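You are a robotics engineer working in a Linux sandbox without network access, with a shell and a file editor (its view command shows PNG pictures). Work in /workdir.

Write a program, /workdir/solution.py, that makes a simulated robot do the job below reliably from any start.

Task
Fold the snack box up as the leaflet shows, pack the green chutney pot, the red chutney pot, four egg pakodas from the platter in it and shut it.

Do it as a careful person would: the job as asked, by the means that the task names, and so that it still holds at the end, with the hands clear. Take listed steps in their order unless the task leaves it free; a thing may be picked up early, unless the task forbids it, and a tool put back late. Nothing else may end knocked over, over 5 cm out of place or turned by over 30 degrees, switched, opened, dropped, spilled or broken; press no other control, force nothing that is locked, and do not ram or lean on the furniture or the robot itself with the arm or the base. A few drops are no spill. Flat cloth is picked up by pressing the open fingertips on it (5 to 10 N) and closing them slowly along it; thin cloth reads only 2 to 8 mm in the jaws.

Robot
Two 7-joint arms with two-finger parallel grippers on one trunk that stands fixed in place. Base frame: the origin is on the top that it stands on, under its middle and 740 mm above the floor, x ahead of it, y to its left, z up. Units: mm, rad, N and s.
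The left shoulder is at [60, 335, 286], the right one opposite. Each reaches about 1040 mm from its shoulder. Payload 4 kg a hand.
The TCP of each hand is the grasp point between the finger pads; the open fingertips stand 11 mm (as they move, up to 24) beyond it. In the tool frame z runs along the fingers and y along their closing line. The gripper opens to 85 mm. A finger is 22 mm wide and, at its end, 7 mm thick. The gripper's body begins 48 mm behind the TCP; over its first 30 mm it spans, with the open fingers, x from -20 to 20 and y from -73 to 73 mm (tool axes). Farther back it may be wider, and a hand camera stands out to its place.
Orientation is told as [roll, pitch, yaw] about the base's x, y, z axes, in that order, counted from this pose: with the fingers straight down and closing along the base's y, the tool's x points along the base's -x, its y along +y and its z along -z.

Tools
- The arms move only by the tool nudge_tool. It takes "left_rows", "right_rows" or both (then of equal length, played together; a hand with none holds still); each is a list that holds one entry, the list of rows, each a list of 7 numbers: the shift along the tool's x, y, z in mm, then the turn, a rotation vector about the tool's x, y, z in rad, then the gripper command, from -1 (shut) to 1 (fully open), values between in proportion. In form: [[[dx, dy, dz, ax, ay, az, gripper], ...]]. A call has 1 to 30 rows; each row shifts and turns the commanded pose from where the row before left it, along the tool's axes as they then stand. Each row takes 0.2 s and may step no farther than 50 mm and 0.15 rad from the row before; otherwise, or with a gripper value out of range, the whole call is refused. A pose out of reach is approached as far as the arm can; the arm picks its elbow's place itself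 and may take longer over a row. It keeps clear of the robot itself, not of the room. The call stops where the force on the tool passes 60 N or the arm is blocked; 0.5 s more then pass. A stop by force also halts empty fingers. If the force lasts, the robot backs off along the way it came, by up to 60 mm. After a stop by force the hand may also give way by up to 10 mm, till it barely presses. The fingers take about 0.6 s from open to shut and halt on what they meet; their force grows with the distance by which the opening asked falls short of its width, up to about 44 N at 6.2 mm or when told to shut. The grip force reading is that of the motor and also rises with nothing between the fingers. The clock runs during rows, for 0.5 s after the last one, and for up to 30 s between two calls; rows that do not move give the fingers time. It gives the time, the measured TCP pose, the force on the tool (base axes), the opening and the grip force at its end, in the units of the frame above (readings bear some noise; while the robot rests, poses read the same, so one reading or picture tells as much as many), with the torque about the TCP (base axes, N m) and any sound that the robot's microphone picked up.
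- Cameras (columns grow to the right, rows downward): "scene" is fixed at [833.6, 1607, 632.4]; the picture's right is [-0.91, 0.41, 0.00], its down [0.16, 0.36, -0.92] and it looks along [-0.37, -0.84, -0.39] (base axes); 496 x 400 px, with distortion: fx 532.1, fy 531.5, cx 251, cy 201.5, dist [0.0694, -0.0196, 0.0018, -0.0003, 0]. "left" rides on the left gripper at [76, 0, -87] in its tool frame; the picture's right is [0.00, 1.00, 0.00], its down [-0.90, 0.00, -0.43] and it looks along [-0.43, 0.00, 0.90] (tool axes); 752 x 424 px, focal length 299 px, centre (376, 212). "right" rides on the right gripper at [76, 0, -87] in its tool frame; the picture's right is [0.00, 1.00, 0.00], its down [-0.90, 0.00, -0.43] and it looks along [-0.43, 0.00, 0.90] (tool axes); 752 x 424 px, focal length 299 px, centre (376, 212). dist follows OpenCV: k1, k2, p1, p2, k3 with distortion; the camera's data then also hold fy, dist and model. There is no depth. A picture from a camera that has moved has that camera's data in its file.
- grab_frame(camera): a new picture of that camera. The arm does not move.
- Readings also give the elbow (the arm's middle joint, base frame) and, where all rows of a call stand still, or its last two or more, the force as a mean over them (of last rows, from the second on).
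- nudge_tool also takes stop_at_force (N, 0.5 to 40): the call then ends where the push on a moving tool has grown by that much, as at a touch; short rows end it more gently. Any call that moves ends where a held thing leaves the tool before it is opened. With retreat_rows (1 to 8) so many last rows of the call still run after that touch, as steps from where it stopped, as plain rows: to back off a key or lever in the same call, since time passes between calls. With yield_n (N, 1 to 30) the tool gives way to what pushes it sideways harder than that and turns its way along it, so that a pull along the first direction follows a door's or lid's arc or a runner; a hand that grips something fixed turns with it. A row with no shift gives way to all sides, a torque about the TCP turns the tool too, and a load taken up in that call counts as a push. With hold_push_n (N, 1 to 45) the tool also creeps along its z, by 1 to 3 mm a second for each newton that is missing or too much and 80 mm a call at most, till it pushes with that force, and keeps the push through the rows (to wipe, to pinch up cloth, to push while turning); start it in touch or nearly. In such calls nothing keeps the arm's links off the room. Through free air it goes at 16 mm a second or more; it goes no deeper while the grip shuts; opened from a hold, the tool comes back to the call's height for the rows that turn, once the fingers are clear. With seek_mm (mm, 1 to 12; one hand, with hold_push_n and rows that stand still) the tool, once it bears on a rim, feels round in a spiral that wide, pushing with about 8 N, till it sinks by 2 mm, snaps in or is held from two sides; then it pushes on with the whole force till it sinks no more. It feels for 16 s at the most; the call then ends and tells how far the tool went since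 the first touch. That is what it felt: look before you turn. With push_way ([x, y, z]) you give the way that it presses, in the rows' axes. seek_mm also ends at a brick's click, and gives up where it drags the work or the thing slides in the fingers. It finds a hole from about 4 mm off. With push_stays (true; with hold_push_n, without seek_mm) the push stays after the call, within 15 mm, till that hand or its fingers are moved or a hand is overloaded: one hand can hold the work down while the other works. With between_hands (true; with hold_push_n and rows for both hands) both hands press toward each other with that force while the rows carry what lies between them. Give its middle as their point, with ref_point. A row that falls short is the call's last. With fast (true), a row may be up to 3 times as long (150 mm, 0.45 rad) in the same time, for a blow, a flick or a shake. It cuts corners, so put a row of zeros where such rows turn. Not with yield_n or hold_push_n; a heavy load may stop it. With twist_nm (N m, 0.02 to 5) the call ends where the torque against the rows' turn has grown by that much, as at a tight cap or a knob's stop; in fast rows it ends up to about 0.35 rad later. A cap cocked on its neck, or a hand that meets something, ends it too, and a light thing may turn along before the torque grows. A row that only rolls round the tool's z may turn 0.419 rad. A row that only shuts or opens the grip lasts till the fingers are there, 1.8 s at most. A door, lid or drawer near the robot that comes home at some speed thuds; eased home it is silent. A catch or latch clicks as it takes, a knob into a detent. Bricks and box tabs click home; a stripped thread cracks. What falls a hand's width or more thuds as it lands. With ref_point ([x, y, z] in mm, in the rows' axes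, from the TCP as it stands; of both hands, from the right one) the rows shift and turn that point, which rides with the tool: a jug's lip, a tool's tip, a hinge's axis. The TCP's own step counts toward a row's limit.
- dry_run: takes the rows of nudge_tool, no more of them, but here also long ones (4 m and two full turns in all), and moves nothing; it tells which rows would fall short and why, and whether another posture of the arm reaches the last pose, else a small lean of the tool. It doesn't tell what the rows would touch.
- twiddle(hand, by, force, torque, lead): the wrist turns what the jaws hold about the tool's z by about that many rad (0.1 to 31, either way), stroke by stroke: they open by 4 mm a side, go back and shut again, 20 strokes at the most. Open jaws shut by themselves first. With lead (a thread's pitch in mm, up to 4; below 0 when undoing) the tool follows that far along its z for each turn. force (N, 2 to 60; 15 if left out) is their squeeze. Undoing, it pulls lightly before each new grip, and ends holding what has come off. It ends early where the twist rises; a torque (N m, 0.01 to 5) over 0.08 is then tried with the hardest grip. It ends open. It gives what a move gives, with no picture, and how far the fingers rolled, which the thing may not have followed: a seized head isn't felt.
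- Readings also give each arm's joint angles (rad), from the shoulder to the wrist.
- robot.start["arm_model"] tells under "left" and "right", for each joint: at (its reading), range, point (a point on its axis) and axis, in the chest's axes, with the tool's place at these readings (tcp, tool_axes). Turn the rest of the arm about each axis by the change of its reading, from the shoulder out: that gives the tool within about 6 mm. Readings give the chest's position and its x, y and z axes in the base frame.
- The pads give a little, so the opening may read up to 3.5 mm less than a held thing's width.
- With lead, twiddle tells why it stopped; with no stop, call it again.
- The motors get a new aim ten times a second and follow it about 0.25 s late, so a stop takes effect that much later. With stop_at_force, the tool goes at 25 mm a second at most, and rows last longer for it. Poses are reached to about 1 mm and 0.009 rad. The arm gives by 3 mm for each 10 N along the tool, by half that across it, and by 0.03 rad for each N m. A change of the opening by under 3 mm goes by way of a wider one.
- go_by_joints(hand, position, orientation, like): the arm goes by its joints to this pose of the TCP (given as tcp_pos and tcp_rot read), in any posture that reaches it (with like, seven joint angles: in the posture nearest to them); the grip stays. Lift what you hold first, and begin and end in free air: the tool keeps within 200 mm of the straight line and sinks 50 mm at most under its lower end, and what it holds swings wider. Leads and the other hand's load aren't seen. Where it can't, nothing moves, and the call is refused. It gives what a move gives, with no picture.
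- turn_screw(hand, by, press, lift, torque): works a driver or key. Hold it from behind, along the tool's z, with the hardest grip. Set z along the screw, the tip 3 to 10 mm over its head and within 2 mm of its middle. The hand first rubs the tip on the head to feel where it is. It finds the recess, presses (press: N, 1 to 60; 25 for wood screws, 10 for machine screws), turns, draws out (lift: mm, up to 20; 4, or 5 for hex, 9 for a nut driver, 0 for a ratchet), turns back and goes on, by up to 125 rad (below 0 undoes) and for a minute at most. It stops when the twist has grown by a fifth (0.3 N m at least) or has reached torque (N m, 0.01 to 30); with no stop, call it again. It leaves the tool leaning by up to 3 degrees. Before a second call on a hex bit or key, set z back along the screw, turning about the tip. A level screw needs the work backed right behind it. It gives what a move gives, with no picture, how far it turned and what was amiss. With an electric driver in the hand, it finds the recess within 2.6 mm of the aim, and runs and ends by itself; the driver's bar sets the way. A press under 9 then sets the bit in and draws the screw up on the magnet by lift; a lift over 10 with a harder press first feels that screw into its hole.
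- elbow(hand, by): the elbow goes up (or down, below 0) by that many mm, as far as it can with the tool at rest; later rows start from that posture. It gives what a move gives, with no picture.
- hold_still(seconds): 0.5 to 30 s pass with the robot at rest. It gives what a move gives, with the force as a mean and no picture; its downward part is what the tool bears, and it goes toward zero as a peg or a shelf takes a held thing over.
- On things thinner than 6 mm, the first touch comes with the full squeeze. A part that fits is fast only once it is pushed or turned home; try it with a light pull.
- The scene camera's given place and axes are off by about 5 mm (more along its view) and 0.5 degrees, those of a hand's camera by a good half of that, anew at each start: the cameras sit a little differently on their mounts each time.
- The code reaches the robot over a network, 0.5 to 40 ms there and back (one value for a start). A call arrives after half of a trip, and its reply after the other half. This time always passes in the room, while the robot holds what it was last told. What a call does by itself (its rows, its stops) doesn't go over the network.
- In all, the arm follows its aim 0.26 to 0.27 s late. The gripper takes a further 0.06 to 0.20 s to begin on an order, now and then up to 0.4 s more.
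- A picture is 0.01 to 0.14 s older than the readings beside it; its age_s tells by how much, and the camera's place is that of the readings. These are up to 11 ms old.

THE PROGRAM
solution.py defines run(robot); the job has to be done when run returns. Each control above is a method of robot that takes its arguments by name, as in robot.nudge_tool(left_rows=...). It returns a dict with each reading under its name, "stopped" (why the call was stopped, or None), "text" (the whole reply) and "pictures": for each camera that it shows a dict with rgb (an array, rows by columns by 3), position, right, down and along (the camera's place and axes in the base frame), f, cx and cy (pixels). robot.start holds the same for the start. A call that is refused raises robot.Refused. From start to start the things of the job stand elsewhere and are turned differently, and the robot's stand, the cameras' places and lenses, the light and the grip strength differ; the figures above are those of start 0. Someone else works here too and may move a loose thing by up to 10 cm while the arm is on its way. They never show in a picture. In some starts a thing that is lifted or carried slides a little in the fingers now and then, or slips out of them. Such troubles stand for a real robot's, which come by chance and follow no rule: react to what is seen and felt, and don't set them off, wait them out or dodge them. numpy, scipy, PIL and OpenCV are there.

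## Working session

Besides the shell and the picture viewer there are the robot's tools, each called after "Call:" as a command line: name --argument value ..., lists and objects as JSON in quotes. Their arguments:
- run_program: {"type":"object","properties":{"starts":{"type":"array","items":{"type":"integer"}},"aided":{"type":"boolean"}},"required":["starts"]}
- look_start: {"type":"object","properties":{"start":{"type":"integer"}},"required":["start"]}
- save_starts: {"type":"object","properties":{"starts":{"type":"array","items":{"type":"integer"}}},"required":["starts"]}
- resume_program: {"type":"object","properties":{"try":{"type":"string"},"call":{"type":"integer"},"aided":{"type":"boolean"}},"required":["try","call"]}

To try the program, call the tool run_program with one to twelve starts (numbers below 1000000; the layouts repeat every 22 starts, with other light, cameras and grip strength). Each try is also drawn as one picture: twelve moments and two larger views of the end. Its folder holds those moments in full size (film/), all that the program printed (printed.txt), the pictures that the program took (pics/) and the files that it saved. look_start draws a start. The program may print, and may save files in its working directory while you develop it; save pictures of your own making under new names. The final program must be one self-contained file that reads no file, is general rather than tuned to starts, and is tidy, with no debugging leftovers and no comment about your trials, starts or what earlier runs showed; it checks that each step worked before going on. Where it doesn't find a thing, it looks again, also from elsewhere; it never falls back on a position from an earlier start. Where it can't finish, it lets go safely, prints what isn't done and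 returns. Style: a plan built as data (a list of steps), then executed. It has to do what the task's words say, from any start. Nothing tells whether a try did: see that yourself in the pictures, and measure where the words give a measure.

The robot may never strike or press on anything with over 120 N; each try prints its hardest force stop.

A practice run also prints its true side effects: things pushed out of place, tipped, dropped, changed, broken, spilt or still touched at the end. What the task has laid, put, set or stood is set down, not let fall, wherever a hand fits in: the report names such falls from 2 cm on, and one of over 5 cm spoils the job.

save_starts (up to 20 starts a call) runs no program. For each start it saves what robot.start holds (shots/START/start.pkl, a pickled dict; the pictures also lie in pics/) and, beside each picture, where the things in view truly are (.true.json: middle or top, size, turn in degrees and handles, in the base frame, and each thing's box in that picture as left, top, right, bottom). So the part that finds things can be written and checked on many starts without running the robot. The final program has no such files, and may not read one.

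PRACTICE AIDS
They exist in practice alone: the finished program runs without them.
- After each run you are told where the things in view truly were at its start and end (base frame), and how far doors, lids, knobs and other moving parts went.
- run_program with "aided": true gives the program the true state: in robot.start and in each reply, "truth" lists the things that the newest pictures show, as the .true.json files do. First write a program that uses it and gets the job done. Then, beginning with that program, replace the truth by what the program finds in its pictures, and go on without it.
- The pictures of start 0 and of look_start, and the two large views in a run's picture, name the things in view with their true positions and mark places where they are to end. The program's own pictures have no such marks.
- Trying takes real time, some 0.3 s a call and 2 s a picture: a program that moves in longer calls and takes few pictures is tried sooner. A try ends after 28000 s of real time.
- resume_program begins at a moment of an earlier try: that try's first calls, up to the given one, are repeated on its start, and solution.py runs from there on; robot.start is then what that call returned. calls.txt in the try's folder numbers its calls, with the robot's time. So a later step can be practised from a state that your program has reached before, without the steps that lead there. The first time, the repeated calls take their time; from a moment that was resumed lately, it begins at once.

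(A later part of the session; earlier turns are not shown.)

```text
truly, at the end (base frame, mm): snack box middle [260.0, -512.0, 2.0], turned -93.0 degrees; snack box inside top [262.0, -512.0, 3.0], turned -93.0 degrees; red chutney pot middle [182.0, 113.0, 26.0], turned -99.0 degrees; egg pakoda middle [24.0, 137.0, 25.0], turned 151.0 degrees; egg pakoda middle [99.0, 126.0, 25.0], turned -69.0 degrees; egg pakoda middle [36.0, 214.0, 25.0], turned 81.0 degrees; egg pakoda middle [111.0, 203.0, 25.0], turned -139.0 degrees; snack box right front ear middle [166.0, -565.0, 30.0], turned to 84.5 degrees (shut 90.0, open 0.0); snack box left front ear middle [163.0, -446.0, 28.0], turned to 64.9 degrees (shut 90.0, open 0.0); snack box inner wall middle [102.0, -502.0, 30.0], turned to 72.2 degrees (shut 90.0, open 0.0); snack box front wall middle [142.0, -505.0, 3.0], turned to 2.9 degrees (shut 90.0, open 0.0); snack box wall top middle [112.0, -503.0, 4.0], turned to 0.5 degrees (shut 90.0, open 0.0); snack box right side middle [255.0, -600.0, 28.0], turned to 86.3 degrees (shut 90.0, open 0.0); snack box left side middle [265.0, -426.0, 28.0], turned to 90.9 degrees (shut 90.0, open 0.0); snack box left back ear middle [380.0, -418.0, 28.0], turned to -28.3 degrees (shut 90.0, open 0.0); snack box right back ear middle [364.0, -625.0, 27.0], turned to -41.0 degrees (shut 90.0, open 0.0)
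truly, parts that move: snack box left front ear turns from 90 (shut) to 0 (open) degrees: -0 at the start, -70.4 to 141 on the way, 64.9 at the end; snack box left side turns from 90 (shut) to 0 (open) degrees: 0 at the start, 0 to 159.3 on the way, 90.9 at the end; snack box inner wall turns from 90 (shut) to 0 (open) degrees: -0 at the start, -0 to 143.3 on the way, 72.2 at the end; snack box wall top turns from 90 (shut) to 0 (open) degrees: -0 at the start, -5.1 to 8.4 on the way, 0.5 at the end; snack box front wall turns from 90 (shut) to 0 (open) degrees: -0 at the start, -9.1 to 90.5 on the way, 2.9 at the end; snack box left back ear turns from 90 (shut) to 0 (open) degrees: 0 at the start, -71.8 to 0 on the way, -28.3 at the end; snack box back wall turns from 90 (shut) to 0 (open) degrees: -0 at the start, -2.2 to 7.9 on the way, -0 at the end; snack box right front ear turns from 90 (shut) to 0 (open) degrees: -0 at the start, -75.9 to 142.4 on the way, 84.5 at the end
raise the right wall: the hands have no room there
raise the right wall: the hands have no room there
roll the inner wall down till its tabs click: the box is not to be seen
roll the inner wall down till its tabs click: the box is not to be seen
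roll the inner wall down till its tabs click: the box is not to be seen
roll the inner wall down till its tabs click: the box is not to be seen
roll the inner wall down till its tabs click: the box is not to be seen
roll the inner wall down till its tabs click: the box is not to be seen
#562 t970 nudg6 | L 90,-43,61 F0,-2,2 w0 g26 de27 stopped in row 6 (left hand): the arm was blocked
roll the inner wall down till its tabs click: the box is not to be seen
roll the inner wall down till its tabs click: the box is not to be seen
#697 t1229 nudg6 | L 85,-47,51 F-0,0,-0 w0 g26 de17 stopped in row 6 (left hand): the arm was blocked (hand on something outside)
#699 t1233 nudg6 | L 85,-47,51 F-1,-1,1 w0 g27 de30 stopped in row 6 (left hand): the arm was blocked (hand on something outside)
#704 t1239 nudg3 | L 82,-53,24 F1,-1,-1 w0 g26 de38 | R 90,22,10 F0,-0,-0 w6 g0 de41 stopped in row 1 (left hand): the force on the tool passed its limit at 60 N (the readings are from after the 
roll the inner wall down till its tabs click: the arm stopped: stopped in row 1 (left hand): the force on the tool passed its limit at 60 N (the readings are from after the stop); the commanded pose is now the measured one
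Stopped, since too many attempts have failed. Not done: roll the inner wall down till its tabs click; turn the left back ear in; turn the right back ear in; crease the left wing; crease the right wing; crease the lid's flap; raise the back wall; pack the green chutney pot; pack the red chutney pot; pack egg pakoda 1 of 4; pack egg pakoda 2 of 4; pack egg pakoda 3 of 4; pack egg pakoda 4 of 4; shut the lid with its flaps inside
@37 cal 4 4:  | @51 move 116,-165,61:  | @76 lw: lfe-37 lbe-35 lw92 | @86 move 153,-206,68:  | @91 recover:  | @101 move 128,-184,56:  | @112 recover:  | @127 move 127,-181,50:  | @147 rw: rw94 rbe-41 rfe-43 | @160 move 146,-162,62:  e3 | @189 lfe: lfe81 | @201 move 188,-187,68:  | @230 rfe: rw87 rfe81 | @258 iw: iw72 | @288 fw: lw84 fw51 | @529 recover: lfe86 lw90 iw94/73 fw59/44 wt84/-0 | @546 move 257,-528,170: rfe88 fw54/44 | @649 recover: lfe94/83 fw15 | @680 move 260,-533,173: lfe85 lbe-27 wt78/1 [t1242, 2662s]

start 42: the program ran to its end; ended at 1201 s after 756 calls; force stops 0; side effects: none; picture: runs/081_start42/film.png
truly, at the start (base frame, mm): snack box middle [219.0, 440.0, 2.0], turned 132.0 degrees; green chutney pot middle [567.0, 558.0, 26.0], turned -141.0 degrees; snack box inside top [217.0, 438.0, 3.0], turned 132.0 degrees; red chutney pot middle [507.0, 509.0, 26.0], turned -141.0 degrees; egg pakoda middle [454.0, 574.0, 25.0], turned -111.0 degrees; egg pakoda middle [466.0, 682.0, 25.0], turned 39.0 degrees; egg pakoda middle [405.0, 633.0, 25.0], turned 109.0 degrees; egg pakoda middle [514.0, 623.0, 25.0], turned 179.0 degrees; snack box wall top middle [328.0, 540.0, 2.0], turned to -0.0 degrees (shut 90.0, open 0.0); snack box inner wall middle [350.0, 559.0, 2.0], turned to -0.0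 degrees (shut 90.0, open 0.0); snack box left front ear middle [382.0, 435.0, 2.0], turned to -0.0 degrees (shut 90.0, open 0.0); snack box front wall middle [306.0, 519.0, 2.0], turned to -0.0 degrees (shut 90.0, open 0.0); platter middle [487.0, 594.0, 6.0], turned -141.0 degrees; snack box left side middle [295.0, 356.0, 2.0], turned to 0.0 degrees (shut 90.0, open 0.0); snack box right front ear middle [229.0, 602.0, 2.0], turned to -0.0 degrees (shut 90.0, open 0.0); snack box right side middle [142.0, 523.0, 2.0], turned to 0.0 degrees (shut 90.0, open 0.0)
truly, at the end (base frame, mm): snack box inside top [210.0, 508.0, 3.0], turned 13.0 degrees; snack box lid middle [208.0, 513.0, 51.0], turned to 94.4 degrees (shut 90.0, open 0.0); snack box back wall middle [189.0, 596.0, 28.0], turned to 87.7 degrees (shut 90.0, open 0.0); snack box right side middle [294.0, 526.0, 28.0], turned to 89.7 degrees (shut 90.0, open 0.0); snack box wall top middle [230.0, 420.0, 55.0], turned to 78.8 degrees (shut 90.0, open 0.0); snack box left lid wing middle [130.0, 491.0, 30.0], turned to 91.6 degrees (shut 90.0, open 0.0); snack box left side middle [126.0, 486.0, 28.0], turned to 89.7 degrees (shut 90.0, open 0.0); snack box inner wall middle [230.0, 423.0, 30.0], turned to 100.6 degrees (shut 90.0, open 0.0); snack box lid flap middle [229.0, 428.0, 26.0], turned to 85.0 degrees (shut 90.0, open 0.0); snack box front wall middle [231.0, 417.0, 28.0], turned to 89.6 degrees (shut 90.0, open 0.0); snack box leaflet middle [364.0, 145.0, 133.0], turned -140.0 degrees; platter middle [494.0, 598.0, 6.0], turned -141.0 degrees
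truly, parts that move: snack box wall top turns from 90 (shut) to 0 (open) degrees: -0 at the start, -0 to 90.8 on the way, 78.8 at the end; snack box inner wall turns from 90 (shut) to 0 (open) degrees: -0 at the start, -0 to 150.7 on the way, 100.6 at the end; snack box left front ear turns from 90 (shut) to 0 (open) degrees: -0 at the start, -77.3 to 151.5 on the way, 89.6 at the end; snack box front wall turns from 90 (shut) to 0 (open) degrees: -0 at the start, -0.1 to 95.5 on the way, 89.6 at the end; snack box left side turns from 90 (shut) to 0 (open) degrees: 0 at the start, 0 to 160.6 on the way, 89.7 at the end; snack box right front ear turns from 90 (shut) to 0 (open) degrees: -0 at the start, -75.1 to 143.4 on the way, 89.6 at the end; snack box right side turns from 90 (shut) to 0 (open) degrees: 0 at the start, 0 to 159.9 on the way, 89.7 at the end; snack box left lid wing turns from 90 (shut) to 0 (open) degrees: 0 at the start, 0 to 155.7 on the way, 91.6 at the end
crease the right wing: the right wing stands at 82 degrees
#493 t846 nudg6 | R -1,-1,9 F2,-1,3 w50 g0 de7 stopped in row 6 (right hand): the arm was blocked
pack egg pakoda 1 of 4: the food is not where it was
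pack egg pakoda 4 of 4: the food does not show at its place in the box
shut the lid with its flaps inside: the flap has not gone in
The box is folded, packed and shut.
@32 cal 4 2:  | @56 lw: lw95 lfe-43/-0 lbe-43 | @82 rw: rfe-44 rbe-41/0 rw93 | @102 move 239,504,-36:  | @132 rfe: rfe81 | @147 move 177,450,-32:  | @169 lfe: lw87 lfe81 | @191 iw: iw82 | @213 fw: lw82 rw80 fw56 | @238 move 271,356,28: lw89 rbe-35 | @264 fw: lfe90 rfe90 rw89 iw95/89 fw90 wt85/90 | @276 move 233,526,-87:  | @307 lbe: lbe80 | @322 move 348,423,-40:  | @351 rbe: rbe80 | @374 move 249,641,98:  | @394 lf: lf51 | @418 lwg: lwg91 | @444 recover: rwg82 | @468 rwg: rwg93 | @486 move 271,492,-76:  | @503 bw: bw34/-0 | @523 p:  e7 | @542 p:  e4 | @556 recover: rwg88 | @581 p:  e7 | @606 p:  e7 | @633 p:  e7 | @659 recover:  | @659 p:  | @706 recover: l57/48 bw41/34 e9 | @720 move 207,501,-78: rbe87 e4 | @756 l: lbe90 lf90/48 l91 bw88 e4 [t1201, 2514s]

start 38: the program ran to its end; ended at 997 s after 597 calls; force stops 0; side effects: none; picture: runs/081_start38/film.png
truly, at the start (base frame, mm): snack box middle [262.0, 417.0, 2.0], turned 145.0 degrees; green chutney pot middle [603.0, 601.0, 26.0], turned -30.0 degrees; snack box inside top [261.0, 416.0, 3.0], turned 145.0 degrees; red chutney pot middle [670.0, 562.0, 26.0], turned -30.0 degrees; egg pakoda middle [561.0, 529.0, 25.0], turned -70.0 degrees; egg pakoda middle [590.0, 424.0, 25.0], turned -140.0 degrees; egg pakoda middle [628.0, 489.0, 25.0], turned 0.0 degrees; egg pakoda middle [522.0, 463.0, 25.0], turned 150.0 degrees; snack box left front ear middle [422.0, 450.0, 2.0], turned to -0.0 degrees (shut 90.0, open 0.0); snack box inner wall middle [363.0, 564.0, 2.0], turned to -0.0 degrees (shut 90.0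, open 0.0); snack box wall top middle [346.0, 540.0, 2.0], turned to -0.0 degrees (shut 90.0, open 0.0); platter middle [597.0, 514.0, 6.0], turned -30.0 degrees; snack box front wall middle [329.0, 515.0, 2.0], turned to -0.0 degrees (shut 90.0, open 0.0); snack box left side middle [355.0, 353.0, 2.0], turned to 0.0 degrees (shut 90.0, open 0.0); snack box leaflet middle [398.0, 86.0, 133.0], turned -126.0 degrees; snack box right front ear middle [235.0, 578.0, 2.0], turned to -0.0 degrees (shut 90.0, open 0.0)
truly, at the end (base frame, mm): snack box middle [330.0, 496.0, 2.0], turned -3.0 degrees; snack box inside top [330.0, 498.0, 3.0], turned -3.0 degrees; snack box lid middle [331.0, 503.0, 51.0], turned to 93.5 degrees (shut 90.0, open 0.0); snack box right lid wing middle [412.0, 496.0, 31.0], turned to 89.9 degrees (shut 90.0, open 0.0); snack box right side middle [417.0, 492.0, 28.0], turned to 89.6 degrees (shut 90.0, open 0.0); snack box wall top middle [326.0, 408.0, 55.0], turned to 80.6 degrees (shut 90.0, open 0.0); snack box right back ear middle [392.0, 582.0, 28.0], turned to 89.5 degrees (shut 90.0, open 0.0); snack box back wall middle [335.0, 589.0, 28.0], turned to 88.5 degrees (shut 90.0, open 0.0); snack box inner wall middle [326.0, 412.0, 30.0], turned to 98.5 degrees (shut 90.0, open 0.0); snack box lid flap middle [326.0, 416.0, 26.0], turned to 86.5 degrees (shut 90.0, open 0.0); snack box front wall middle [326.0, 405.0, 28.0], turned to 89.5 degrees (shut 90.0, open 0.0); snack box leaflet middle [398.0, 86.0, 133.0], turned -126.0 degrees; snack box left lid wing middle [248.0, 504.0, 31.0], turned to 89.5 degrees (shut 90.0, open 0.0); snack box left side middle [244.0, 501.0, 28.0], turned to 89.6 degrees (shut 90.0, open 0.0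); platter middle [598.0, 514.0, 6.0], turned -30.0 degrees
truly, parts that move: snack box left front ear turns from 90 (shut) to 0 (open) degrees: -0 at the start, -46.7 to 143.2 on the way, 89.6 at the end; snack box inner wall turns from 90 (shut) to 0 (open) degrees: -0 at the start, -0 to 147.5 on the way, 98.5 at the end; snack box wall top turns from 90 (shut) to 0 (open) degrees: -0 at the start, -0 to 83.3 on the way, 80.6 at the end; snack box front wall turns from 90 (shut) to 0 (open) degrees: -0 at the start, -0 to 97.6 on the way, 89.5 at the end; snack box left side turns from 90 (shut) to 0 (open) degrees: 0 at the start, 0 to 153.5 on the way, 89.6 at the end; snack box right front ear turns from 90 (shut) to 0 (open) degrees: -0 at the start, -78.9 to 150.6 on the way, 89.6 at the end; snack box left lid wing turns from 90 (shut) to 0 (open) degrees: 0 at the start, 0 to 151.4 on the way, 89.5 at the end; snack box left back ear turns from 90 (shut) to 0 (open) degrees: 0 at the start, -29.2 to 142.1 on the way, 83.6 at the end
#390 t710 nudg6 | R -232,-1,9 F1,1,2 w49 g0 de34 stopped in row 6 (right hand): the arm was blocked
The box is folded, packed and shut.
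@31 cal 5 2:  | @51 move 241,405,-17:  | @76 rw: rfe-45 rbe-44/-0 rw95 | @88 move 242,441,-41: rw89 | @109 lw: lw91 lfe-24 lbe-29/0 | @133 lfe: lfe83 | @157 rfe: rfe81 | @177 iw: iw84/79 | @201 fw: rw80 lw78/88 fw58/0 | @222 fw: rfe90 rw88/80 lw88 lfe90 iw95 fw90 wt85 | @236 move 220,208,-119:  | @263 rbe: rbe81 | @280 move 262,405,67:  | @301 lbe: lbe83 | @320 move 222,225,-101:  | @345 lf: lf56/0 | @369 rwg: rwg88 e5 | @380 move 249,247,-114:  | @404 lwg: lwg89 | @424 bw: bw34 | @438 move 337,497,-92:  | @455 p:  e4 | @474 p:  | @494 p:  | @516 p:  | @536 p:  e8 | @561 p:  e3 | @597 l: lf45/86 l98/94 bw90 [t997, 2035s]

start 41: the program ran to its end; ended at 1081 s after 631 calls; force stops 0; side effects: none; picture: runs/081_start41/film.png
truly, at the start (base frame, mm): snack box middle [233.0, 408.0, 2.0], turned 132.0 degrees; green chutney pot middle [553.0, 575.0, 26.0], turned 25.0 degrees; snack box inside top [232.0, 407.0, 3.0], turned 132.0 degrees; red chutney pot middle [624.0, 608.0, 26.0], turned 25.0 degrees; egg pakoda middle [690.0, 462.0, 25.0], turned -85.0 degrees; egg pakoda middle [619.0, 430.0, 25.0], turned -155.0 degrees; egg pakoda middle [659.0, 531.0, 25.0], turned 55.0 degrees; egg pakoda middle [588.0, 499.0, 25.0], turned -15.0 degrees; snack box inner wall middle [366.0, 527.0, 2.0], turned to -0.0 degrees (shut 90.0, open 0.0); snack box wall top middle [344.0, 507.0, 2.0], turned to -0.0 degrees (shut 90.0, open 0.0); snack box front wall middle [322.0, 487.0, 2.0], turned to -0.0 degrees (shut 90.0, open 0.0); snack box right front ear middle [246.0, 571.0, 2.0], turned to -0.0 degrees (shut 90.0, open 0.0); snack box left front ear middle [396.0, 402.0, 2.0], turned to -0.0 degrees (shut 90.0, open 0.0); platter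 middle [621.0, 521.0, 6.0], turned 25.0 degrees; snack box leaflet middle [399.0, 73.0, 133.0], turned -138.0 degrees; snack box right side middle [158.0, 493.0, 2.0], turned to 0.0 degrees (shut 90.0, open 0.0)
truly, at the end (base frame, mm): snack box inside top [399.0, 471.0, 3.0], turned 1.0 degrees; snack box leaflet middle [399.0, 73.0, 133.0], turned -138.0 degrees; snack box wall top middle [401.0, 381.0, 56.0], turned to 74.1 degrees (shut 90.0, open 0.0); snack box lid middle [399.0, 474.0, 51.0], turned to 92.2 degrees (shut 90.0, open 0.0); snack box front wall middle [401.0, 377.0, 28.0], turned to 89.7 degrees (shut 90.0, open 0.0); snack box inner wall middle [401.0, 384.0, 30.0], turned to 104.8 degrees (shut 90.0, open 0.0); snack box back wall middle [397.0, 561.0, 28.0], turned to 90.0 degrees (shut 90.0, open 0.0); snack box lid flap middle [401.0, 388.0, 26.0], turned to 88.0 degrees (shut 90.0, open 0.0); snack box left lid wing middle [317.0, 469.0, 30.0], turned to 89.6 degrees (shut 90.0, open 0.0); snack box right side middle [486.0, 471.0, 28.0], turned to 89.5 degrees (shut 90.0, open 0.0); snack box left side middle [313.0, 467.0, 28.0], turned to 89.5 degrees (shut 90.0, open 0.0); platter middle [621.0, 521.0, 6.0], turned 25.0 degrees
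truly, parts that move: snack box inner wall turns from 90 (shut) to 0 (open) degrees: -0 at the start, -0 to 151.2 on the way, 104.8 at the end; snack box wall top turns from 90 (shut) to 0 (open) degrees: -0 at the start, -0 to 82.4 on the way, 74.1 at the end; snack box front wall turns from 90 (shut) to 0 (open) degrees: -0 at the start, -0 to 90.6 on the way, 89.7 at the end; snack box right front ear turns from 90 (shut) to 0 (open) degrees: -0 at the start, -78.9 to 141.6 on the way, 89.6 at the end; snack box left front ear turns from 90 (shut) to 0 (open) degrees: -0 at the start, -74.1 to 142.4 on the way, 89.9 at the end; snack box right side turns from 90 (shut) to 0 (open) degrees: 0 at the start, 0 to 161.5 on the way, 89.5 at the end; snack box left lid wing turns from 90 (shut) to 0 (open) degrees: 0 at the start, 0 to 151.4 on the way, 89.6 at the end; snack box left back ear turns from 90 (shut) to 0 (open) degrees: 0 at the start, -74.1 to 141 on the way, 89.6 at the end
roll the inner wall down till its tabs click: the front wall stands at 51 degrees
#407 t760 nudg6 | R -233,26,9 F1,0,1 w50 g0 de3 stopped in row 6 (right hand): the arm was blocked
The box is folded, packed and shut.
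@36 cal 7 3:  | @50 move 306,424,-47:  | @73 rw: rfe-45/0 rbe-44 rw96 | @96 lw: lfe-40 lbe-39/0 lw93 | @109 move 325,420,-89: rw89 | @135 rfe: rfe84 | @156 lfe: lfe82 lw88 | @179 iw: iw80 | @195 fw: fw53/0 | @210 move 283,286,18:  | @254 recover: iw72/81 wt46/35 | @279 fw: rfe90 lfe90 iw95 fw90 wt85/81 | @295 move 287,264,-116:  | @318 rbe: rbe82 | @334 move 287,382,58:  | @355 lbe: lbe80 | @372 move 268,241,-124:  | @393 lf: lf57/0 | @420 lwg: lwg88 | @443 rwg: rwg89/1 | @460 bw: bw34/-0 | @471 move 399,470,-88:  | @491 p:  | @509 p:  e5 | @527 p:  | @547 p:  | @568 p:  | @588 p:  | @631 l: lf70/88 l92 bw90 e253 [t1081, 2335s]

start 28: the program ran to its end; ended at 1033 s after 658 calls; force stops 0; side effects: none; picture: runs/081_start28/film.png
truly, at the start (base frame, mm): snack box middle [225.0, 421.0, 2.0], turned 122.0 degrees; green chutney pot middle [465.0, 660.0, 26.0], turned 15.0 degrees; snack box inside top [224.0, 420.0, 3.0], turned 122.0 degrees; red chutney pot middle [541.0, 680.0, 26.0], turned 15.0 degrees; egg pakoda middle [506.0, 505.0, 25.0], turned -165.0 degrees; egg pakoda middle [487.0, 579.0, 25.0], turned -25.0 degrees; egg pakoda middle [581.0, 525.0, 25.0], turned -95.0 degrees; egg pakoda middle [562.0, 599.0, 25.0], turned 45.0 degrees; platter middle [523.0, 595.0, 6.0], turned 15.0 degrees; snack box inner wall middle [376.0, 515.0, 2.0], turned to -0.0 degrees (shut 90.0, open 0.0); snack box wall top middle [351.0, 500.0, 2.0], turned to -0.0 degrees (shut 90.0, open 0.0); snack box front wall middle [326.0, 484.0, 2.0], turned to -0.0 degrees (shut 90.0, open 0.0); snack box right front ear middle [265.0, 579.0, 2.0], turned to -0.0 degrees (shut 90.0, open 0.0); snack box left front ear middle [385.0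, 387.0, 2.0], turned to -0.0 degrees (shut 90.0, open 0.0); snack box right side middle [165.0, 517.0, 2.0], turned to -0.0 degrees (shut 90.0, open 0.0); snack box left side middle [285.0, 325.0, 2.0], turned to -0.0 degrees (shut 90.0, open 0.0)
truly, at the end (base frame, mm): snack box middle [302.0, 543.0, 2.0], turned 28.0 degrees; snack box inside top [301.0, 545.0, 3.0], turned 28.0 degrees; snack box leaflet middle [437.0, 104.0, 133.0], turned -150.0 degrees; snack box wall top middle [344.0, 466.0, 55.0], turned to 79.0 degrees (shut 90.0, open 0.0); snack box lid middle [300.0, 548.0, 52.0], turned to 91.9 degrees (shut 90.0, open 0.0); snack box right lid wing middle [373.0, 585.0, 31.0], turned to 88.9 degrees (shut 90.0, open 0.0); snack box right side middle [378.0, 585.0, 28.0], turned to 89.4 degrees (shut 90.0, open 0.0); snack box inner wall middle [342.0, 469.0, 30.0], turned to 100.1 degrees (shut 90.0, open 0.0); snack box lid flap middle [341.0, 472.0, 27.0], turned to 88.3 degrees (shut 90.0, open 0.0); snack box front wall middle [346.0, 463.0, 28.0], turned to 89.6 degrees (shut 90.0, open 0.0); snack box left lid wing middle [230.0, 507.0, 31.0], turned to 94.0 degrees (shut 90.0, open 0.0); snack box back wall middle [258.0, 624.0, 28.0], turned to 89.8 degrees (shut 90.0, open 0.0); snack box left side middle [226.0, 502.0, 28.0], turned to 89.4 degrees (shut 90.0, open 0.0); platter middle [523.0, 595.0, 6.0], turned 15.0 degrees
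truly, parts that move: snack box inner wall turns from 90 (shut) to 0 (open) degrees: -0 at the start, -0 to 151.5 on the way, 100.1 at the end; snack box wall top turns from 90 (shut) to 0 (open) degrees: -0 at the start, -0 to 82.5 on the way, 79 at the end; snack box front wall turns from 90 (shut) to 0 (open) degrees: -0 at the start, -0 to 94.8 on the way, 89.6 at the end; snack box right front ear turns from 90 (shut) to 0 (open) degrees: -0 at the start, -67.9 to 143.1 on the way, 89.6 at the end; snack box left front ear turns from 90 (shut) to 0 (open) degrees: -0 at the start, -77.2 to 149 on the way, 89.7 at the end; snack box right side turns from 90 (shut) to 0 (open) degrees: -0 at the start, -0 to 157.7 on the way, 89.4 at the end; snack box left side turns from 90 (shut) to 0 (open) degrees: -0 at the start, -0 to 160.7 on the way, 89.4 at the end; snack box left back ear turns from 90 (shut) to 0 (open) degrees: 0 at the start, -77.2 to 143 on the way, 84.3 at the end
roll the inner wall down till its tabs click: the front wall stands at 57 degrees
#398 t673 nudg6 | R -231,-1,9 F1,0,2 w50 g0 de52 stopped in row 6 (right hand): the arm was blocked
crease the left wing: the left wing stands at 83 degrees
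#424 t715 nudg6 | R -232,1,9 F2,0,3 w49 g0 de6 stopped in row 6 (right hand): the arm was blocked
#427 t719 nudg6 | R -232,2,9 F1,1,2 w50 g0 de6 stopped in row 6 (right hand): the arm was blocked
crease the left wing: the holding hand finds nothing to press on
#441 t733 nudg6 | R -233,0,9 F1,1,2 w50 g0 de21 stopped in row 6 (right hand): the arm was blocked
shut the lid with its flaps inside: the lid stands at 65 degrees
The box is folded, packed and shut.
@28 cal 2 1:  | @39 move 249,343,-9:  | @56 rw: rfe-37 rbe-36 rw92 | @83 lw: lfe-45 lbe-43 lw94 | @96 move 270,427,-45:  | @120 lfe: lfe83 lw88 | @142 rfe: rfe81 | @164 iw: iw82 | @188 fw: rw82 lw83/89 fw60/54 e5 | @222 recover: rw88 lw88 iw74 wt44 e3 | @250 fw: rfe90 lfe90 iw95 fw90 wt85 | @263 move 402,331,-52:  | @292 rbe: rbe80 | @304 move 302,410,49:  | @324 lbe: lbe82 | @341 move 225,252,-106:  | @361 lf: lf55/0 | @382 rwg: rwg88 | @415 recover: lwg83 | @434 recover:  | @454 lwg: lwg93 | @471 bw: bw34 | @483 move 276,523,-97:  | @501 p:  e5 | @511 move 299,543,-61:  | @529 p:  | @553 p:  e4 | @574 p:  | @597 p:  e7 | @618 p:  | @658 recover: rbe90/84 rw93 lbe90/84 lf90 l93 bw90/31 | @658 l:  [t1033, 2186s]

start 43: the program ran to its end; ended at 1057 s after 659 calls; force stops 0; side effects: none; picture: runs/081_start43/film.png
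truly, at the start (base frame, mm): snack box middle [274.0, 423.0, 2.0], turned 104.0 degrees; green chutney pot middle [468.0, 602.0, 26.0], turned 55.0 degrees; snack box inside top [272.0, 423.0, 3.0], turned 104.0 degrees; red chutney pot middle [513.0, 666.0, 26.0], turned 55.0 degrees; egg pakoda middle [536.0, 554.0, 25.0], turned 15.0 degrees; egg pakoda middle [598.0, 510.0, 25.0], turned -125.0 degrees; egg pakoda middle [581.0, 617.0, 25.0], turned 85.0 degrees; egg pakoda middle [643.0, 573.0, 25.0], turned -55.0 degrees; snack box right front ear middle [360.0, 562.0, 2.0], turned to -0.0 degrees (shut 90.0, open 0.0); platter middle [554.0, 589.0, 6.0], turned 55.0 degrees; snack box inner wall middle [446.0, 467.0, 2.0], turned to -0.0 degrees (shut 90.0, open 0.0); snack box wall top middle [417.0, 460.0, 2.0], turned to -0.0 degrees (shut 90.0, open 0.0); snack box leaflet middle [379.0, 81.0, 133.0], turned -137.0 degrees; snack box front wall middle [388.0, 453.0, 2.0], turned to -0.0 degrees (shut 90.0, open 0.0); snack box right side middle [246.0, 533.0, 2.0], turned to 0.0 degrees (shut 90.0, open 0.0); snack box left front ear middle [415.0, 343.0, 2.0], turned to -0.0 degrees (shut 90.0, open 0.0)
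truly, at the end (base frame, mm): snack box inside top [443.0, 406.0, 3.0], turned 119.0 degrees; snack box leaflet middle [383.0, 79.0, 133.0], turned -136.0 degrees; snack box lid middle [439.0, 404.0, 53.0], turned to 91.9 degrees (shut 90.0, open 0.0); snack box right lid wing middle [403.0, 478.0, 32.0], turned to 90.1 degrees (shut 90.0, open 0.0); snack box right side middle [403.0, 483.0, 28.0], turned to 89.7 degrees (shut 90.0, open 0.0); snack box wall top middle [522.0, 449.0, 55.0], turned to 79.5 degrees (shut 90.0, open 0.0); snack box back wall middle [363.0, 363.0, 28.0], turned to 89.3 degrees (shut 90.0, open 0.0); snack box lid flap middle [515.0, 446.0, 29.0], turned to 88.2 degrees (shut 90.0, open 0.0); snack box inner wall middle [518.0, 448.0, 30.0], turned to 99.6 degrees (shut 90.0, open 0.0); snack box front wall middle [525.0, 451.0, 28.0], turned to 89.6 degrees (shut 90.0, open 0.0); snack box left lid wing middle [480.0, 335.0, 32.0], turned to 93.6 degrees (shut 90.0, open 0.0); snack box left back ear middle [394.0, 314.0, 28.0], turned to 89.6 degrees (shut 90.0, open 0.0); snack box left side middle [486.0, 331.0, 28.0], turned to 89.4 degrees (shut 90.0, open 0.0); platter middle [554.0, 589.0, 6.0], turned 55.0 degrees
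truly, parts that move: snack box right front ear turns from 90 (shut) to 0 (open) degrees: -0 at the start, -78.9 to 148.5 on the way, 89.6 at the end; snack box inner wall turns from 90 (shut) to 0 (open) degrees: -0 at the start, -0 to 147.4 on the way, 99.6 at the end; snack box wall top turns from 90 (shut) to 0 (open) degrees: -0 at the start, -0 to 81.7 on the way, 79.5 at the end; snack box front wall turns from 90 (shut) to 0 (open) degrees: -0 at the start, -0 to 94.9 on the way, 89.6 at the end; snack box right side turns from 90 (shut) to 0 (open) degrees: 0 at the start, 0 to 161.5 on the way, 89.7 at the end; snack box left front ear turns from 90 (shut) to 0 (open) degrees: -0 at the start, -74.5 to 142.8 on the way, 89.8 at the end; snack box left back ear turns from 90 (shut) to 0 (open) degrees: 0 at the start, -74.4 to 142.2 on the way, 89.6 at the end; snack box left side turns from 90 (shut) to 0 (open) degrees: -0 at the start, -0 to 159.8 on the way, 89.4 at the end
turn the right front ear in: the right front ear stands at -45 degrees
crease the lid's flap: the arm stopped: a pose is out of reach
crease the left wing: the left wing stands at 84 degrees
pack egg pakoda 3 of 4: the arm stopped: stopped in row 5 (left hand): the held thing left the tool; the commanded pose is now the measured one
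The box is folded, packed and shut.
@33 cal 11 4:  | @57 rw: rw96 rfe94/-45 rbe-44/0 | @85 lw: rfe101/-45 lw93 lfe-44 lbe-43 | @103 move 251,428,-34: rw90 rfe107/-45 | @125 recover: rfe-45 | @136 move 251,441,-46:  | @160 lfe: lw87 lfe83 | @182 rfe: rfe81 | @200 iw: iw73 | @225 fw: rw83 lw82 fw55 | @247 fw: rw88 rfe90 lw89 lfe90 iw95 fw90 wt85/80 | @264 move 212,208,-125:  | @289 rbe: rbe83 | @306 move 276,409,60:  | @327 lbe: lbe82 | @343 move 198,210,-114:  | @354 recover:  | @373 lf: lf55 | @392 rwg: rwg90 | @423 recover: lwg84 | @444 lwg: lwg93 | @464 bw: bw39/35 | @481 move 443,405,28:  | @500 p:  | @518 p:  | @539 p:  | @557 p:  | @577 recover:  | @596 p:  e4 | @625 p:  | @659 l: lf46/88 bw90 l94 [t1057, 2111s]

start 49: the program ran to its end; ended at 949 s after 567 calls; force stops 0; side effects: none; picture: runs/081_start49/film.png
truly, at the start (base frame, mm): snack box middle [207.0, 420.0, 2.0], turned 121.0 degrees; green chutney pot middle [549.0, 566.0, 26.0], turned 59.0 degrees; snack box inside top [206.0, 419.0, 3.0], turned 121.0 degrees; red chutney pot middle [589.0, 633.0, 26.0], turned 59.0 degrees; egg pakoda middle [621.0, 523.0, 25.0], turned 19.0 degrees; egg pakoda middle [726.0, 550.0, 25.0], turned -51.0 degrees; egg pakoda middle [686.0, 483.0, 25.0], turned -121.0 degrees; egg pakoda middle [661.0, 589.0, 25.0], turned 89.0 degrees; snack box inner wall middle [359.0, 512.0, 2.0], turned to -0.0 degrees (shut 90.0, open 0.0); snack box wall top middle [333.0, 497.0, 2.0], turned to -0.0 degrees (shut 90.0, open 0.0); snack box front wall middle [308.0, 482.0, 2.0], turned to -0.0 degrees (shut 90.0, open 0.0); platter middle [636.0, 559.0, 6.0], turned 59.0 degrees; snack box left front ear middle [366.0, 385.0, 2.0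], turned to -0.0 degrees (shut 90.0, open 0.0); snack box right front ear middle [248.0, 578.0, 2.0], turned to -0.0 degrees (shut 90.0, open 0.0); snack box left side middle [266.0, 323.0, 2.0], turned to -0.0 degrees (shut 90.0, open 0.0); snack box right side middle [148.0, 516.0, 2.0], turned to 0.0 degrees (shut 90.0, open 0.0)
truly, at the end (base frame, mm): snack box inside top [353.0, 487.0, 3.0], turned -5.0 degrees; snack box lid middle [353.0, 490.0, 52.0], turned to 92.0 degrees (shut 90.0, open 0.0); snack box right lid wing middle [435.0, 480.0, 31.0], turned to 89.8 degrees (shut 90.0, open 0.0); snack box right side middle [439.0, 477.0, 28.0], turned to 89.5 degrees (shut 90.0, open 0.0); snack box wall top middle [344.0, 397.0, 55.0], turned to 77.4 degrees (shut 90.0, open 0.0); snack box right back ear middle [418.0, 568.0, 28.0], turned to 89.6 degrees (shut 90.0, open 0.0); snack box leaflet middle [401.0, 117.0, 133.0], turned -136.0 degrees; snack box back wall middle [361.0, 577.0, 28.0], turned to 90.0 degrees (shut 90.0, open 0.0); snack box inner wall middle [345.0, 401.0, 30.0], turned to 101.7 degrees (shut 90.0, open 0.0); snack box lid flap middle [345.0, 405.0, 27.0], turned to 88.3 degrees (shut 90.0, open 0.0); snack box front wall middle [344.0, 394.0, 28.0], turned to 89.6 degrees (shut 90.0, open 0.0); snack box left lid wing middle [271.0, 495.0, 31.0], turned to 88.0 degrees (shut 90.0, open 0.0); snack box left side middle [266.0, 494.0, 28.0], turned to 89.5 degrees (shut 90.0, open 0.0); platter middle [636.0, 559.0, 6.0], turned 59.0 degrees
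truly, parts that move: snack box inner wall turns from 90 (shut) to 0 (open) degrees: -0 at the start, -0 to 152.9 on the way, 101.7 at the end; snack box wall top turns from 90 (shut) to 0 (open) degrees: -0 at the start, -0 to 82.1 on the way, 77.4 at the end; snack box front wall turns from 90 (shut) to 0 (open) degrees: -0 at the start, -0 to 93.4 on the way, 89.6 at the end; snack box left front ear turns from 90 (shut) to 0 (open) degrees: -0 at the start, -71.2 to 142.1 on the way, 89.6 at the end; snack box right front ear turns from 90 (shut) to 0 (open) degrees: -0 at the start, -76.2 to 141.9 on the way, 89.6 at the end; snack box left side turns from 90 (shut) to 0 (open) degrees: -0 at the start, -0 to 158.7 on the way, 89.5 at the end; snack box right side turns from 90 (shut) to 0 (open) degrees: 0 at the start, 0 to 160.2 on the way, 89.5 at the end; snack box left back ear turns from 90 (shut) to 0 (open) degrees: 0 at the start, -71.1 to 141.9 on the way, 83.8 at the end
#352 t649 nudg6 | R -231,26,9 F1,0,2 w50 g0 de3 stopped in row 6 (right hand): the arm was blocked
The box is folded, packed and shut.
@30 cal 7:  | @52 lw: lfe-39 lbe-39 lw93 | @76 rw: rfe-43 rbe-42/0 rw95 | @94 move 208,458,-46: rw89 | @117 rfe: rfe81 | @142 lfe: lfe82 lw88 | @163 iw: iw81 | @186 fw: lw82/88 rw83/88 fw54/1 | @199 move 282,322,25: rw89 | @222 fw: lfe90 lw88 rfe90 iw95 fw90 wt85 | @241 move 260,299,-113:  | @263 rbe: rbe82 | @279 move 262,422,62:  | @300 lbe: lbe80 | @314 move 242,261,-124:  | @339 lf: lf57/0 | @363 lwg: lwg86 | @390 rwg: rwg90/1 | @407 bw: bw33/-0 | @420 move 355,486,-94:  | @440 p:  | @457 p:  | @476 p:  | @495 p:  | @513 p:  e9 | @531 p:  | @567 l: lbe90/84 rbe90 lf90 bw91 l91 [t949, 1993s]

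start 52: the program ran to its end; ended at 902 s after 565 calls; force stops 0; side effects: none; picture: runs/081_start52/film.png
truly, at the start (base frame, mm): snack box middle [266.0, 394.0, 2.0], turned 112.0 degrees; green chutney pot middle [663.0, 569.0, 26.0], turned -129.0 degrees; snack box inside top [264.0, 394.0, 3.0], turned 112.0 degrees; red chutney pot middle [614.0, 508.0, 26.0], turned -129.0 degrees; egg pakoda middle [490.0, 610.0, 25.0], turned 121.0 degrees; egg pakoda middle [598.0, 622.0, 25.0], turned -169.0 degrees; egg pakoda middle [540.0, 670.0, 25.0], turned 51.0 degrees; egg pakoda middle [549.0, 562.0, 25.0], turned -99.0 degrees; snack box wall top middle [403.0, 449.0, 2.0], turned to -0.0 degrees (shut 90.0, open 0.0); snack box front wall middle [376.0, 438.0, 2.0], turned to -0.0 degrees (shut 90.0, open 0.0); snack box inner wall middle [431.0, 459.0, 2.0], turned to -0.0 degrees (shut 90.0, open 0.0); snack box left front ear middle [416.0, 332.0, 2.0], turned to -0.0 degrees (shut 90.0, open 0.0); snack box right front ear middle [334.0, 542.0, 2.0], turned to -0.0 degrees (shut 90.0, open 0.0); snack box left side middle [307.0, 289.0, 2.0], turned to -0.0 degrees (shut 90.0, open 0.0); snack box right side middle [224.0, 499.0, 2.0], turned to 0.0 degrees (shut 90.0, open 0.0); platter middle [578.0, 588.0, 6.0], turned -129.0 degrees
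truly, at the end (base frame, mm): snack box middle [353.0, 467.0, 2.0], turned 14.0 degrees; snack box inside top [352.0, 468.0, 3.0], turned 14.0 degrees; snack box leaflet middle [442.0, 99.0, 133.0], turned -145.0 degrees; snack box lid middle [351.0, 472.0, 52.0], turned to 92.0 degrees (shut 90.0, open 0.0); snack box wall top middle [374.0, 381.0, 55.0], turned to 77.3 degrees (shut 90.0, open 0.0); snack box right lid wing middle [432.0, 489.0, 31.0], turned to 88.4 degrees (shut 90.0, open 0.0); snack box right side middle [437.0, 488.0, 28.0], turned to 89.5 degrees (shut 90.0, open 0.0); snack box inner wall middle [373.0, 385.0, 30.0], turned to 101.8 degrees (shut 90.0, open 0.0); snack box right back ear middle [387.0, 566.0, 28.0], turned to 89.6 degrees (shut 90.0, open 0.0); snack box lid flap middle [372.0, 388.0, 26.0], turned to 88.2 degrees (shut 90.0, open 0.0); snack box front wall middle [375.0, 378.0, 28.0], turned to 89.6 degrees (shut 90.0, open 0.0); snack box back wall middle [330.0, 556.0, 28.0], turned to 90.0 degrees (shut 90.0, open 0.0); snack box left lid wing middle [272.0, 449.0, 31.0], turned to 89.0 degrees (shut 90.0, open 0.0); snack box left side middle [268.0, 446.0, 28.0], turned to 89.5 degrees (shut 90.0, open 0.0); platter middle [578.0, 588.0, 6.0], turned -129.0 degrees
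truly, parts that move: snack box wall top turns from 90 (shut) to 0 (open) degrees: -0 at the start, -0 to 79.4 on the way, 77.3 at the end; snack box front wall turns from 90 (shut) to 0 (open) degrees: -0 at the start, -0 to 95 on the way, 89.6 at the end; snack box inner wall turns from 90 (shut) to 0 (open) degrees: -0 at the start, -0 to 152.6 on the way, 101.8 at the end; snack box left front ear turns from 90 (shut) to 0 (open) degrees: -0 at the start, -77.8 to 148.6 on the way, 89.9 at the end; snack box right front ear turns from 90 (shut) to 0 (open) degrees: -0 at the start, -68.1 to 143.5 on the way, 89.6 at the end; snack box left side turns from 90 (shut) to 0 (open) degrees: -0 at the start, -0 to 160.7 on the way, 89.5 at the end; snack box right side turns from 90 (shut) to 0 (open) degrees: 0 at the start, 0 to 157.7 on the way, 89.5 at the end; snack box left back ear turns from 90 (shut) to 0 (open) degrees: 0 at the start, -77.7 to 142.4 on the way, 84.4 at the end
#349 t607 nudg6 | R -259,-0,11 F0,-0,2 w49 g0 de31 stopped in row 6 (right hand): the arm was blocked
#350 t610 nudg6 | R -259,1,11 F1,0,3 w48 g0 de34 stopped in row 6 (right hand): the arm was blocked
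#351 t612 nudg6 | R -259,1,11 F1,-0,4 w48 g0 de40 stopped in row 6 (right hand): the arm was blocked
#352 t615 nudg6 | R -260,2,12 F1,1,2 w50 g0 de46 stopped in row 6 (right hand): the arm was blocked
The box is folded, packed and shut.
@36 cal 2:  | @59 lw: lw94 lfe-44 lbe-44 | @79 rw: rfe-43/-37 rbe-36/0 rw92 | @97 move 329,417,-51:  | @121 lfe: lw87 lfe83 rfe-38 | @142 rfe: rfe82 | @164 iw: iw81 | @188 fw: rw82 fw56/1 | @220 fw: lfe90 rfe90 rw88 iw95/100 fw90 wt85/79 | @234 move 459,362,21:  | @254 rbe: rbe81/-37 | @273 lbe: lbe80 | @294 move 259,260,-105:  | @315 lf: lf55/0 | @340 rwg: rwg87 | @364 lwg: rwg77/89 lwg89 | @385 bw: rwg87 bw34 | @399 move 354,469,-76:  | @421 p:  | @442 p:  e3 | @463 p:  e4 | @484 p:  | @507 p:  e7 | @531 p:  e5 | @565 l: lw93/88 lbe90/84 rbe90 lf90 l92 bw90/34 [t902, 1894s]

start 35: the program ran to its end; ended at 1045 s after 634 calls; force stops 0; side effects: none; picture: runs/081_start35/film.png
truly, at the start (base frame, mm): snack box middle [234.0, 454.0, 2.0], turned 109.0 degrees; green chutney pot middle [474.0, 651.0, 26.0], turned 65.0 degrees; snack box inside top [232.0, 453.0, 3.0], turned 109.0 degrees; red chutney pot middle [507.0, 721.0, 26.0], turned 65.0 degrees; egg pakoda middle [549.0, 615.0, 25.0], turned 25.0 degrees; egg pakoda middle [583.0, 685.0, 25.0], turned 95.0 degrees; egg pakoda middle [652.0, 653.0, 25.0], turned -45.0 degrees; egg pakoda middle [618.0, 582.0, 25.0], turned -115.0 degrees; snack box inner wall middle [402.0, 512.0, 2.0], turned to -0.0 degrees (shut 90.0, open 0.0); snack box right front ear middle [308.0, 599.0, 2.0], turned to -0.0 degrees (shut 90.0, open 0.0); snack box wall top middle [374.0, 502.0, 2.0], turned to -0.0 degrees (shut 90.0, open 0.0); platter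 middle [561.0, 653.0, 6.0], turned 65.0 degrees; snack box front wall middle [346.0, 492.0, 2.0], turned to -0.0 degrees (shut 90.0, open 0.0); snack box right side middle [197.0, 561.0, 2.0], turned to 0.0 degrees (shut 90.0, open 0.0); snack box left front ear middle [382.0, 385.0, 2.0], turned to -0.0 degrees (shut 90.0, open 0.0); snack box left side middle [271.0, 347.0, 2.0], turned to -0.0 degrees (shut 90.0, open 0.0)
truly, at the end (base frame, mm): snack box middle [343.0, 498.0, 2.0], turned 13.0 degrees; snack box inside top [343.0, 499.0, 3.0], turned 13.0 degrees; snack box leaflet middle [438.0, 114.0, 133.0], turned -124.0 degrees; snack box lid middle [342.0, 503.0, 51.0], turned to 92.9 degrees (shut 90.0, open 0.0); snack box wall top middle [363.0, 411.0, 55.0], turned to 77.5 degrees (shut 90.0, open 0.0); snack box right lid wing middle [422.0, 519.0, 30.0], turned to 90.5 degrees (shut 90.0, open 0.0); snack box right side middle [428.0, 517.0, 28.0], turned to 89.5 degrees (shut 90.0, open 0.0); snack box inner wall middle [362.0, 415.0, 30.0], turned to 101.6 degrees (shut 90.0, open 0.0); snack box lid flap middle [361.0, 419.0, 26.0], turned to 87.2 degrees (shut 90.0, open 0.0); snack box right back ear middle [380.0, 597.0, 28.0], turned to 89.6 degrees (shut 90.0, open 0.0); snack box front wall middle [364.0, 408.0, 28.0], turned to 89.6 degrees (shut 90.0, open 0.0); snack box back wall middle [323.0, 587.0, 28.0], turned to 89.3 degrees (shut 90.0, open 0.0); snack box left lid wing middle [262.0, 482.0, 30.0], turned to 88.1 degrees (shut 90.0, open 0.0); snack box left side middle [259.0, 479.0, 28.0], turned to 89.5 degrees (shut 90.0, open 0.0); platter middle [561.0, 653.0, 6.0], turned 65.0 degrees
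truly, parts that move: snack box inner wall turns from 90 (shut) to 0 (open) degrees: -0 at the start, -0.1 to 150 on the way, 101.6 at the end; snack box right front ear turns from 90 (shut) to 0 (open) degrees: -0 at the start, -74.4 to 149.3 on the way, 89.6 at the end; snack box wall top turns from 90 (shut) to 0 (open) degrees: -0 at the start, -0.1 to 82.1 on the way, 77.5 at the end; snack box front wall turns from 90 (shut) to 0 (open) degrees: -0 at the start, -0 to 95.2 on the way, 89.6 at the end; snack box right side turns from 90 (shut) to 0 (open) degrees: 0 at the start, 0 to 159.7 on the way, 89.5 at the end; snack box left front ear turns from 90 (shut) to 0 (open) degrees: -0 at the start, -74.9 to 148.6 on the way, 89.9 at the end; snack box left side turns from 90 (shut) to 0 (open) degrees: -0 at the start, -0 to 160.2 on the way, 89.5 at the end; snack box right back ear turns from 90 (shut) to 0 (open) degrees: 0 at the start, -74.4 to 141.9 on the way, 89.6 at the end
roll the inner wall down till its tabs click: the front wall stands at 54 degrees
roll the inner wall down till its tabs click: the front wall stands at 53 degrees
#413 t737 nudg6 | R -232,24,9 F1,0,4 w50 g0 de3 stopped in row 6 (right hand): the arm was blocked
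#433 t773 nudg6 | R -205,-24,9 F1,-0,2 w50 g0 de22 stopped in row 6 (right hand): the arm was blocked
The box is folded, packed and shut.
@27 cal 7:  | @47 rw: rfe-42 rbe-40/0 rw94 | @75 lw: lfe-45 lbe-40 lw93 | @95 move 238,394,-64:  | @115 rfe: rfe81 rw88 | @139 lfe: lfe80 lw87 | @156 iw: iw77 | @179 fw: rw83 fw55 | @191 move 269,317,21: rw89 | @231 recover: iw72/78 wt50/38 | @266 recover:  | @288 fw: rfe90 lfe90 iw95 fw90 wt85/81 | @303 move 246,213,-113:  | @328 rbe: rbe82/-41 | @342 move 288,396,61:  | @361 lbe: lbe81 | @378 move 267,236,-119:  | @400 lf: lf60/0 | @425 lwg: lwg87 | @444 rwg: rwg90 | @461 bw: bw31/-0 | @475 move 343,499,-77:  | @497 p:  e4 | @515 p:  | @536 p:  | @555 p:  | @575 p:  e5 | @595 p:  | @634 l: lw93/88 lf54/87 bw96/28 l87/93 e6 [t1045, 2233s]

start 36: the program ran to its end; ended at 1081 s after 660 calls; force stops 0; side effects: none; picture: runs/081_start36/film.png
truly, at the start (base frame, mm): snack box middle [255.0, 401.0, 2.0], turned 140.0 degrees; green chutney pot middle [500.0, 635.0, 26.0], turned 48.0 degrees; red chutney pot middle [552.0, 693.0, 26.0], turned 48.0 degrees; egg pakoda middle [671.0, 586.0, 25.0], turned -62.0 degrees; egg pakoda middle [615.0, 637.0, 25.0], turned 78.0 degrees; egg pakoda middle [619.0, 528.0, 25.0], turned -132.0 degrees; egg pakoda middle [563.0, 579.0, 25.0], turned 8.0 degrees; snack box inner wall middle [368.0, 538.0, 2.0], turned to -0.0 degrees (shut 90.0, open 0.0); snack box wall top middle [349.0, 515.0, 2.0], turned to -0.0 degrees (shut 90.0, open 0.0); snack box front wall middle [330.0, 492.0, 2.0], turned to -0.0 degrees (shut 90.0, open 0.0); platter middle [584.0, 612.0, 6.0], turned 48.0 degrees; snack box left front ear middle [417.0, 419.0, 2.0], turned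 to -0.0 degrees (shut 90.0, open 0.0); snack box right front ear middle [243.0, 564.0, 2.0], turned to -0.0 degrees (shut 90.0, open 0.0); snack box left side middle [342.0, 329.0, 2.0], turned to 0.0 degrees (shut 90.0, open 0.0); snack box right side middle [168.0, 473.0, 2.0], turned to 0.0 degrees (shut 90.0, open 0.0); snack box leaflet middle [391.0, 127.0, 133.0], turned -131.0 degrees
truly, at the end (base frame, mm): snack box inside top [324.0, 536.0, 3.0], turned 1.0 degrees; snack box leaflet middle [391.0, 127.0, 133.0], turned -131.0 degrees; snack box lid middle [324.0, 541.0, 51.0], turned to 94.4 degrees (shut 90.0, open 0.0); snack box right side middle [410.0, 535.0, 28.0], turned to 89.7 degrees (shut 90.0, open 0.0); snack box wall top middle [325.0, 445.0, 55.0], turned to 77.1 degrees (shut 90.0, open 0.0); snack box back wall middle [322.0, 626.0, 28.0], turned to 87.7 degrees (shut 90.0, open 0.0); snack box inner wall middle [325.0, 449.0, 30.0], turned to 101.9 degrees (shut 90.0, open 0.0); snack box left lid wing middle [241.0, 537.0, 30.0], turned to 88.1 degrees (shut 90.0, open 0.0); snack box front wall middle [325.0, 442.0, 28.0], turned to 89.6 degrees (shut 90.0, open 0.0); snack box left side middle [237.0, 532.0, 28.0], turned to 89.7 degrees (shut 90.0, open 0.0); platter middle [584.0, 612.0, 6.0], turned 48.0 degrees
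truly, parts that move: snack box inner wall turns from 90 (shut) to 0 (open) degrees: -0 at the start, -0 to 145.7 on the way, 101.9 at the end; snack box wall top turns from 90 (shut) to 0 (open) degrees: -0 at the start, -0.1 to 79.5 on the way, 77.1 at the end; snack box front wall turns from 90 (shut) to 0 (open) degrees: -0 at the start, -0 to 94.8 on the way, 89.6 at the end; snack box left front ear turns from 90 (shut) to 0 (open) degrees: -0 at the start, -78 to 148.3 on the way, 89.6 at the end; snack box right front ear turns from 90 (shut) to 0 (open) degrees: -0 at the start, -75.1 to 146.1 on the way, 89.6 at the end; snack box left side turns from 90 (shut) to 0 (open) degrees: 0 at the start, 0 to 160.8 on the way, 89.7 at the end; snack box right side turns from 90 (shut) to 0 (open) degrees: 0 at the start, 0 to 159.9 on the way, 89.7 at the end; snack box back wall turns from 90 (shut) to 0 (open) degrees: -0 at the start, -0.9 to 90.5 on the way, 87.7 at the end
get set: the fingers have missed the card
#378 t683 nudg6 | R -231,26,9 F1,1,4 w50 g0 de5 stopped in row 6 (right hand): the arm was blocked
#397 t720 nudg6 | R -233,-25,11 F0,-0,2 w50 g0 de14 stopped in row 6 (right hand): the arm was blocked (hand on something outside)
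shut the lid with its flaps inside: the flap has not gone in
shut the lid with its flaps inside: the lid stands at 22 degrees
The box is folded, packed and shut.
@31 cal 4:  | @44 recover:  | @59 move 250,383,31:  | @80 lw: lfe-43 lbe-43 lw95 | @104 rw: rw94 rfe-42 rbe-42 | @119 move 213,446,-47: rw89 | @142 lfe: lfe82 lw87 | @164 rfe: rfe81 | @183 iw: iw81/75 | @208 fw: rw83 fw58 | @221 move 268,350,31: rw89 | @255 fw: lfe90 rfe90 iw95/101 fw90 wt85/78 | @271 move 234,310,-115:  | @294 rbe: rbe82 | @309 move 281,433,58:  | @328 lbe: lbe82 | @344 move 214,248,-123:  | @365 lf: lf58/0 | @389 lwg: lwg87 | @410 rwg: rwg90 | @430 bw: bw35 | @446 move 323,535,-87:  | @467 p:  | @487 p:  | @512 p:  | @533 p:  e7 | @558 p:  e9 | @584 p:  | @618 recover: bw50/33 l42 | @660 recover: lw93/89 lf51/85 bw96/88 l86/94 e8 | @660 l:  e8 [t1081, 2332s]
```

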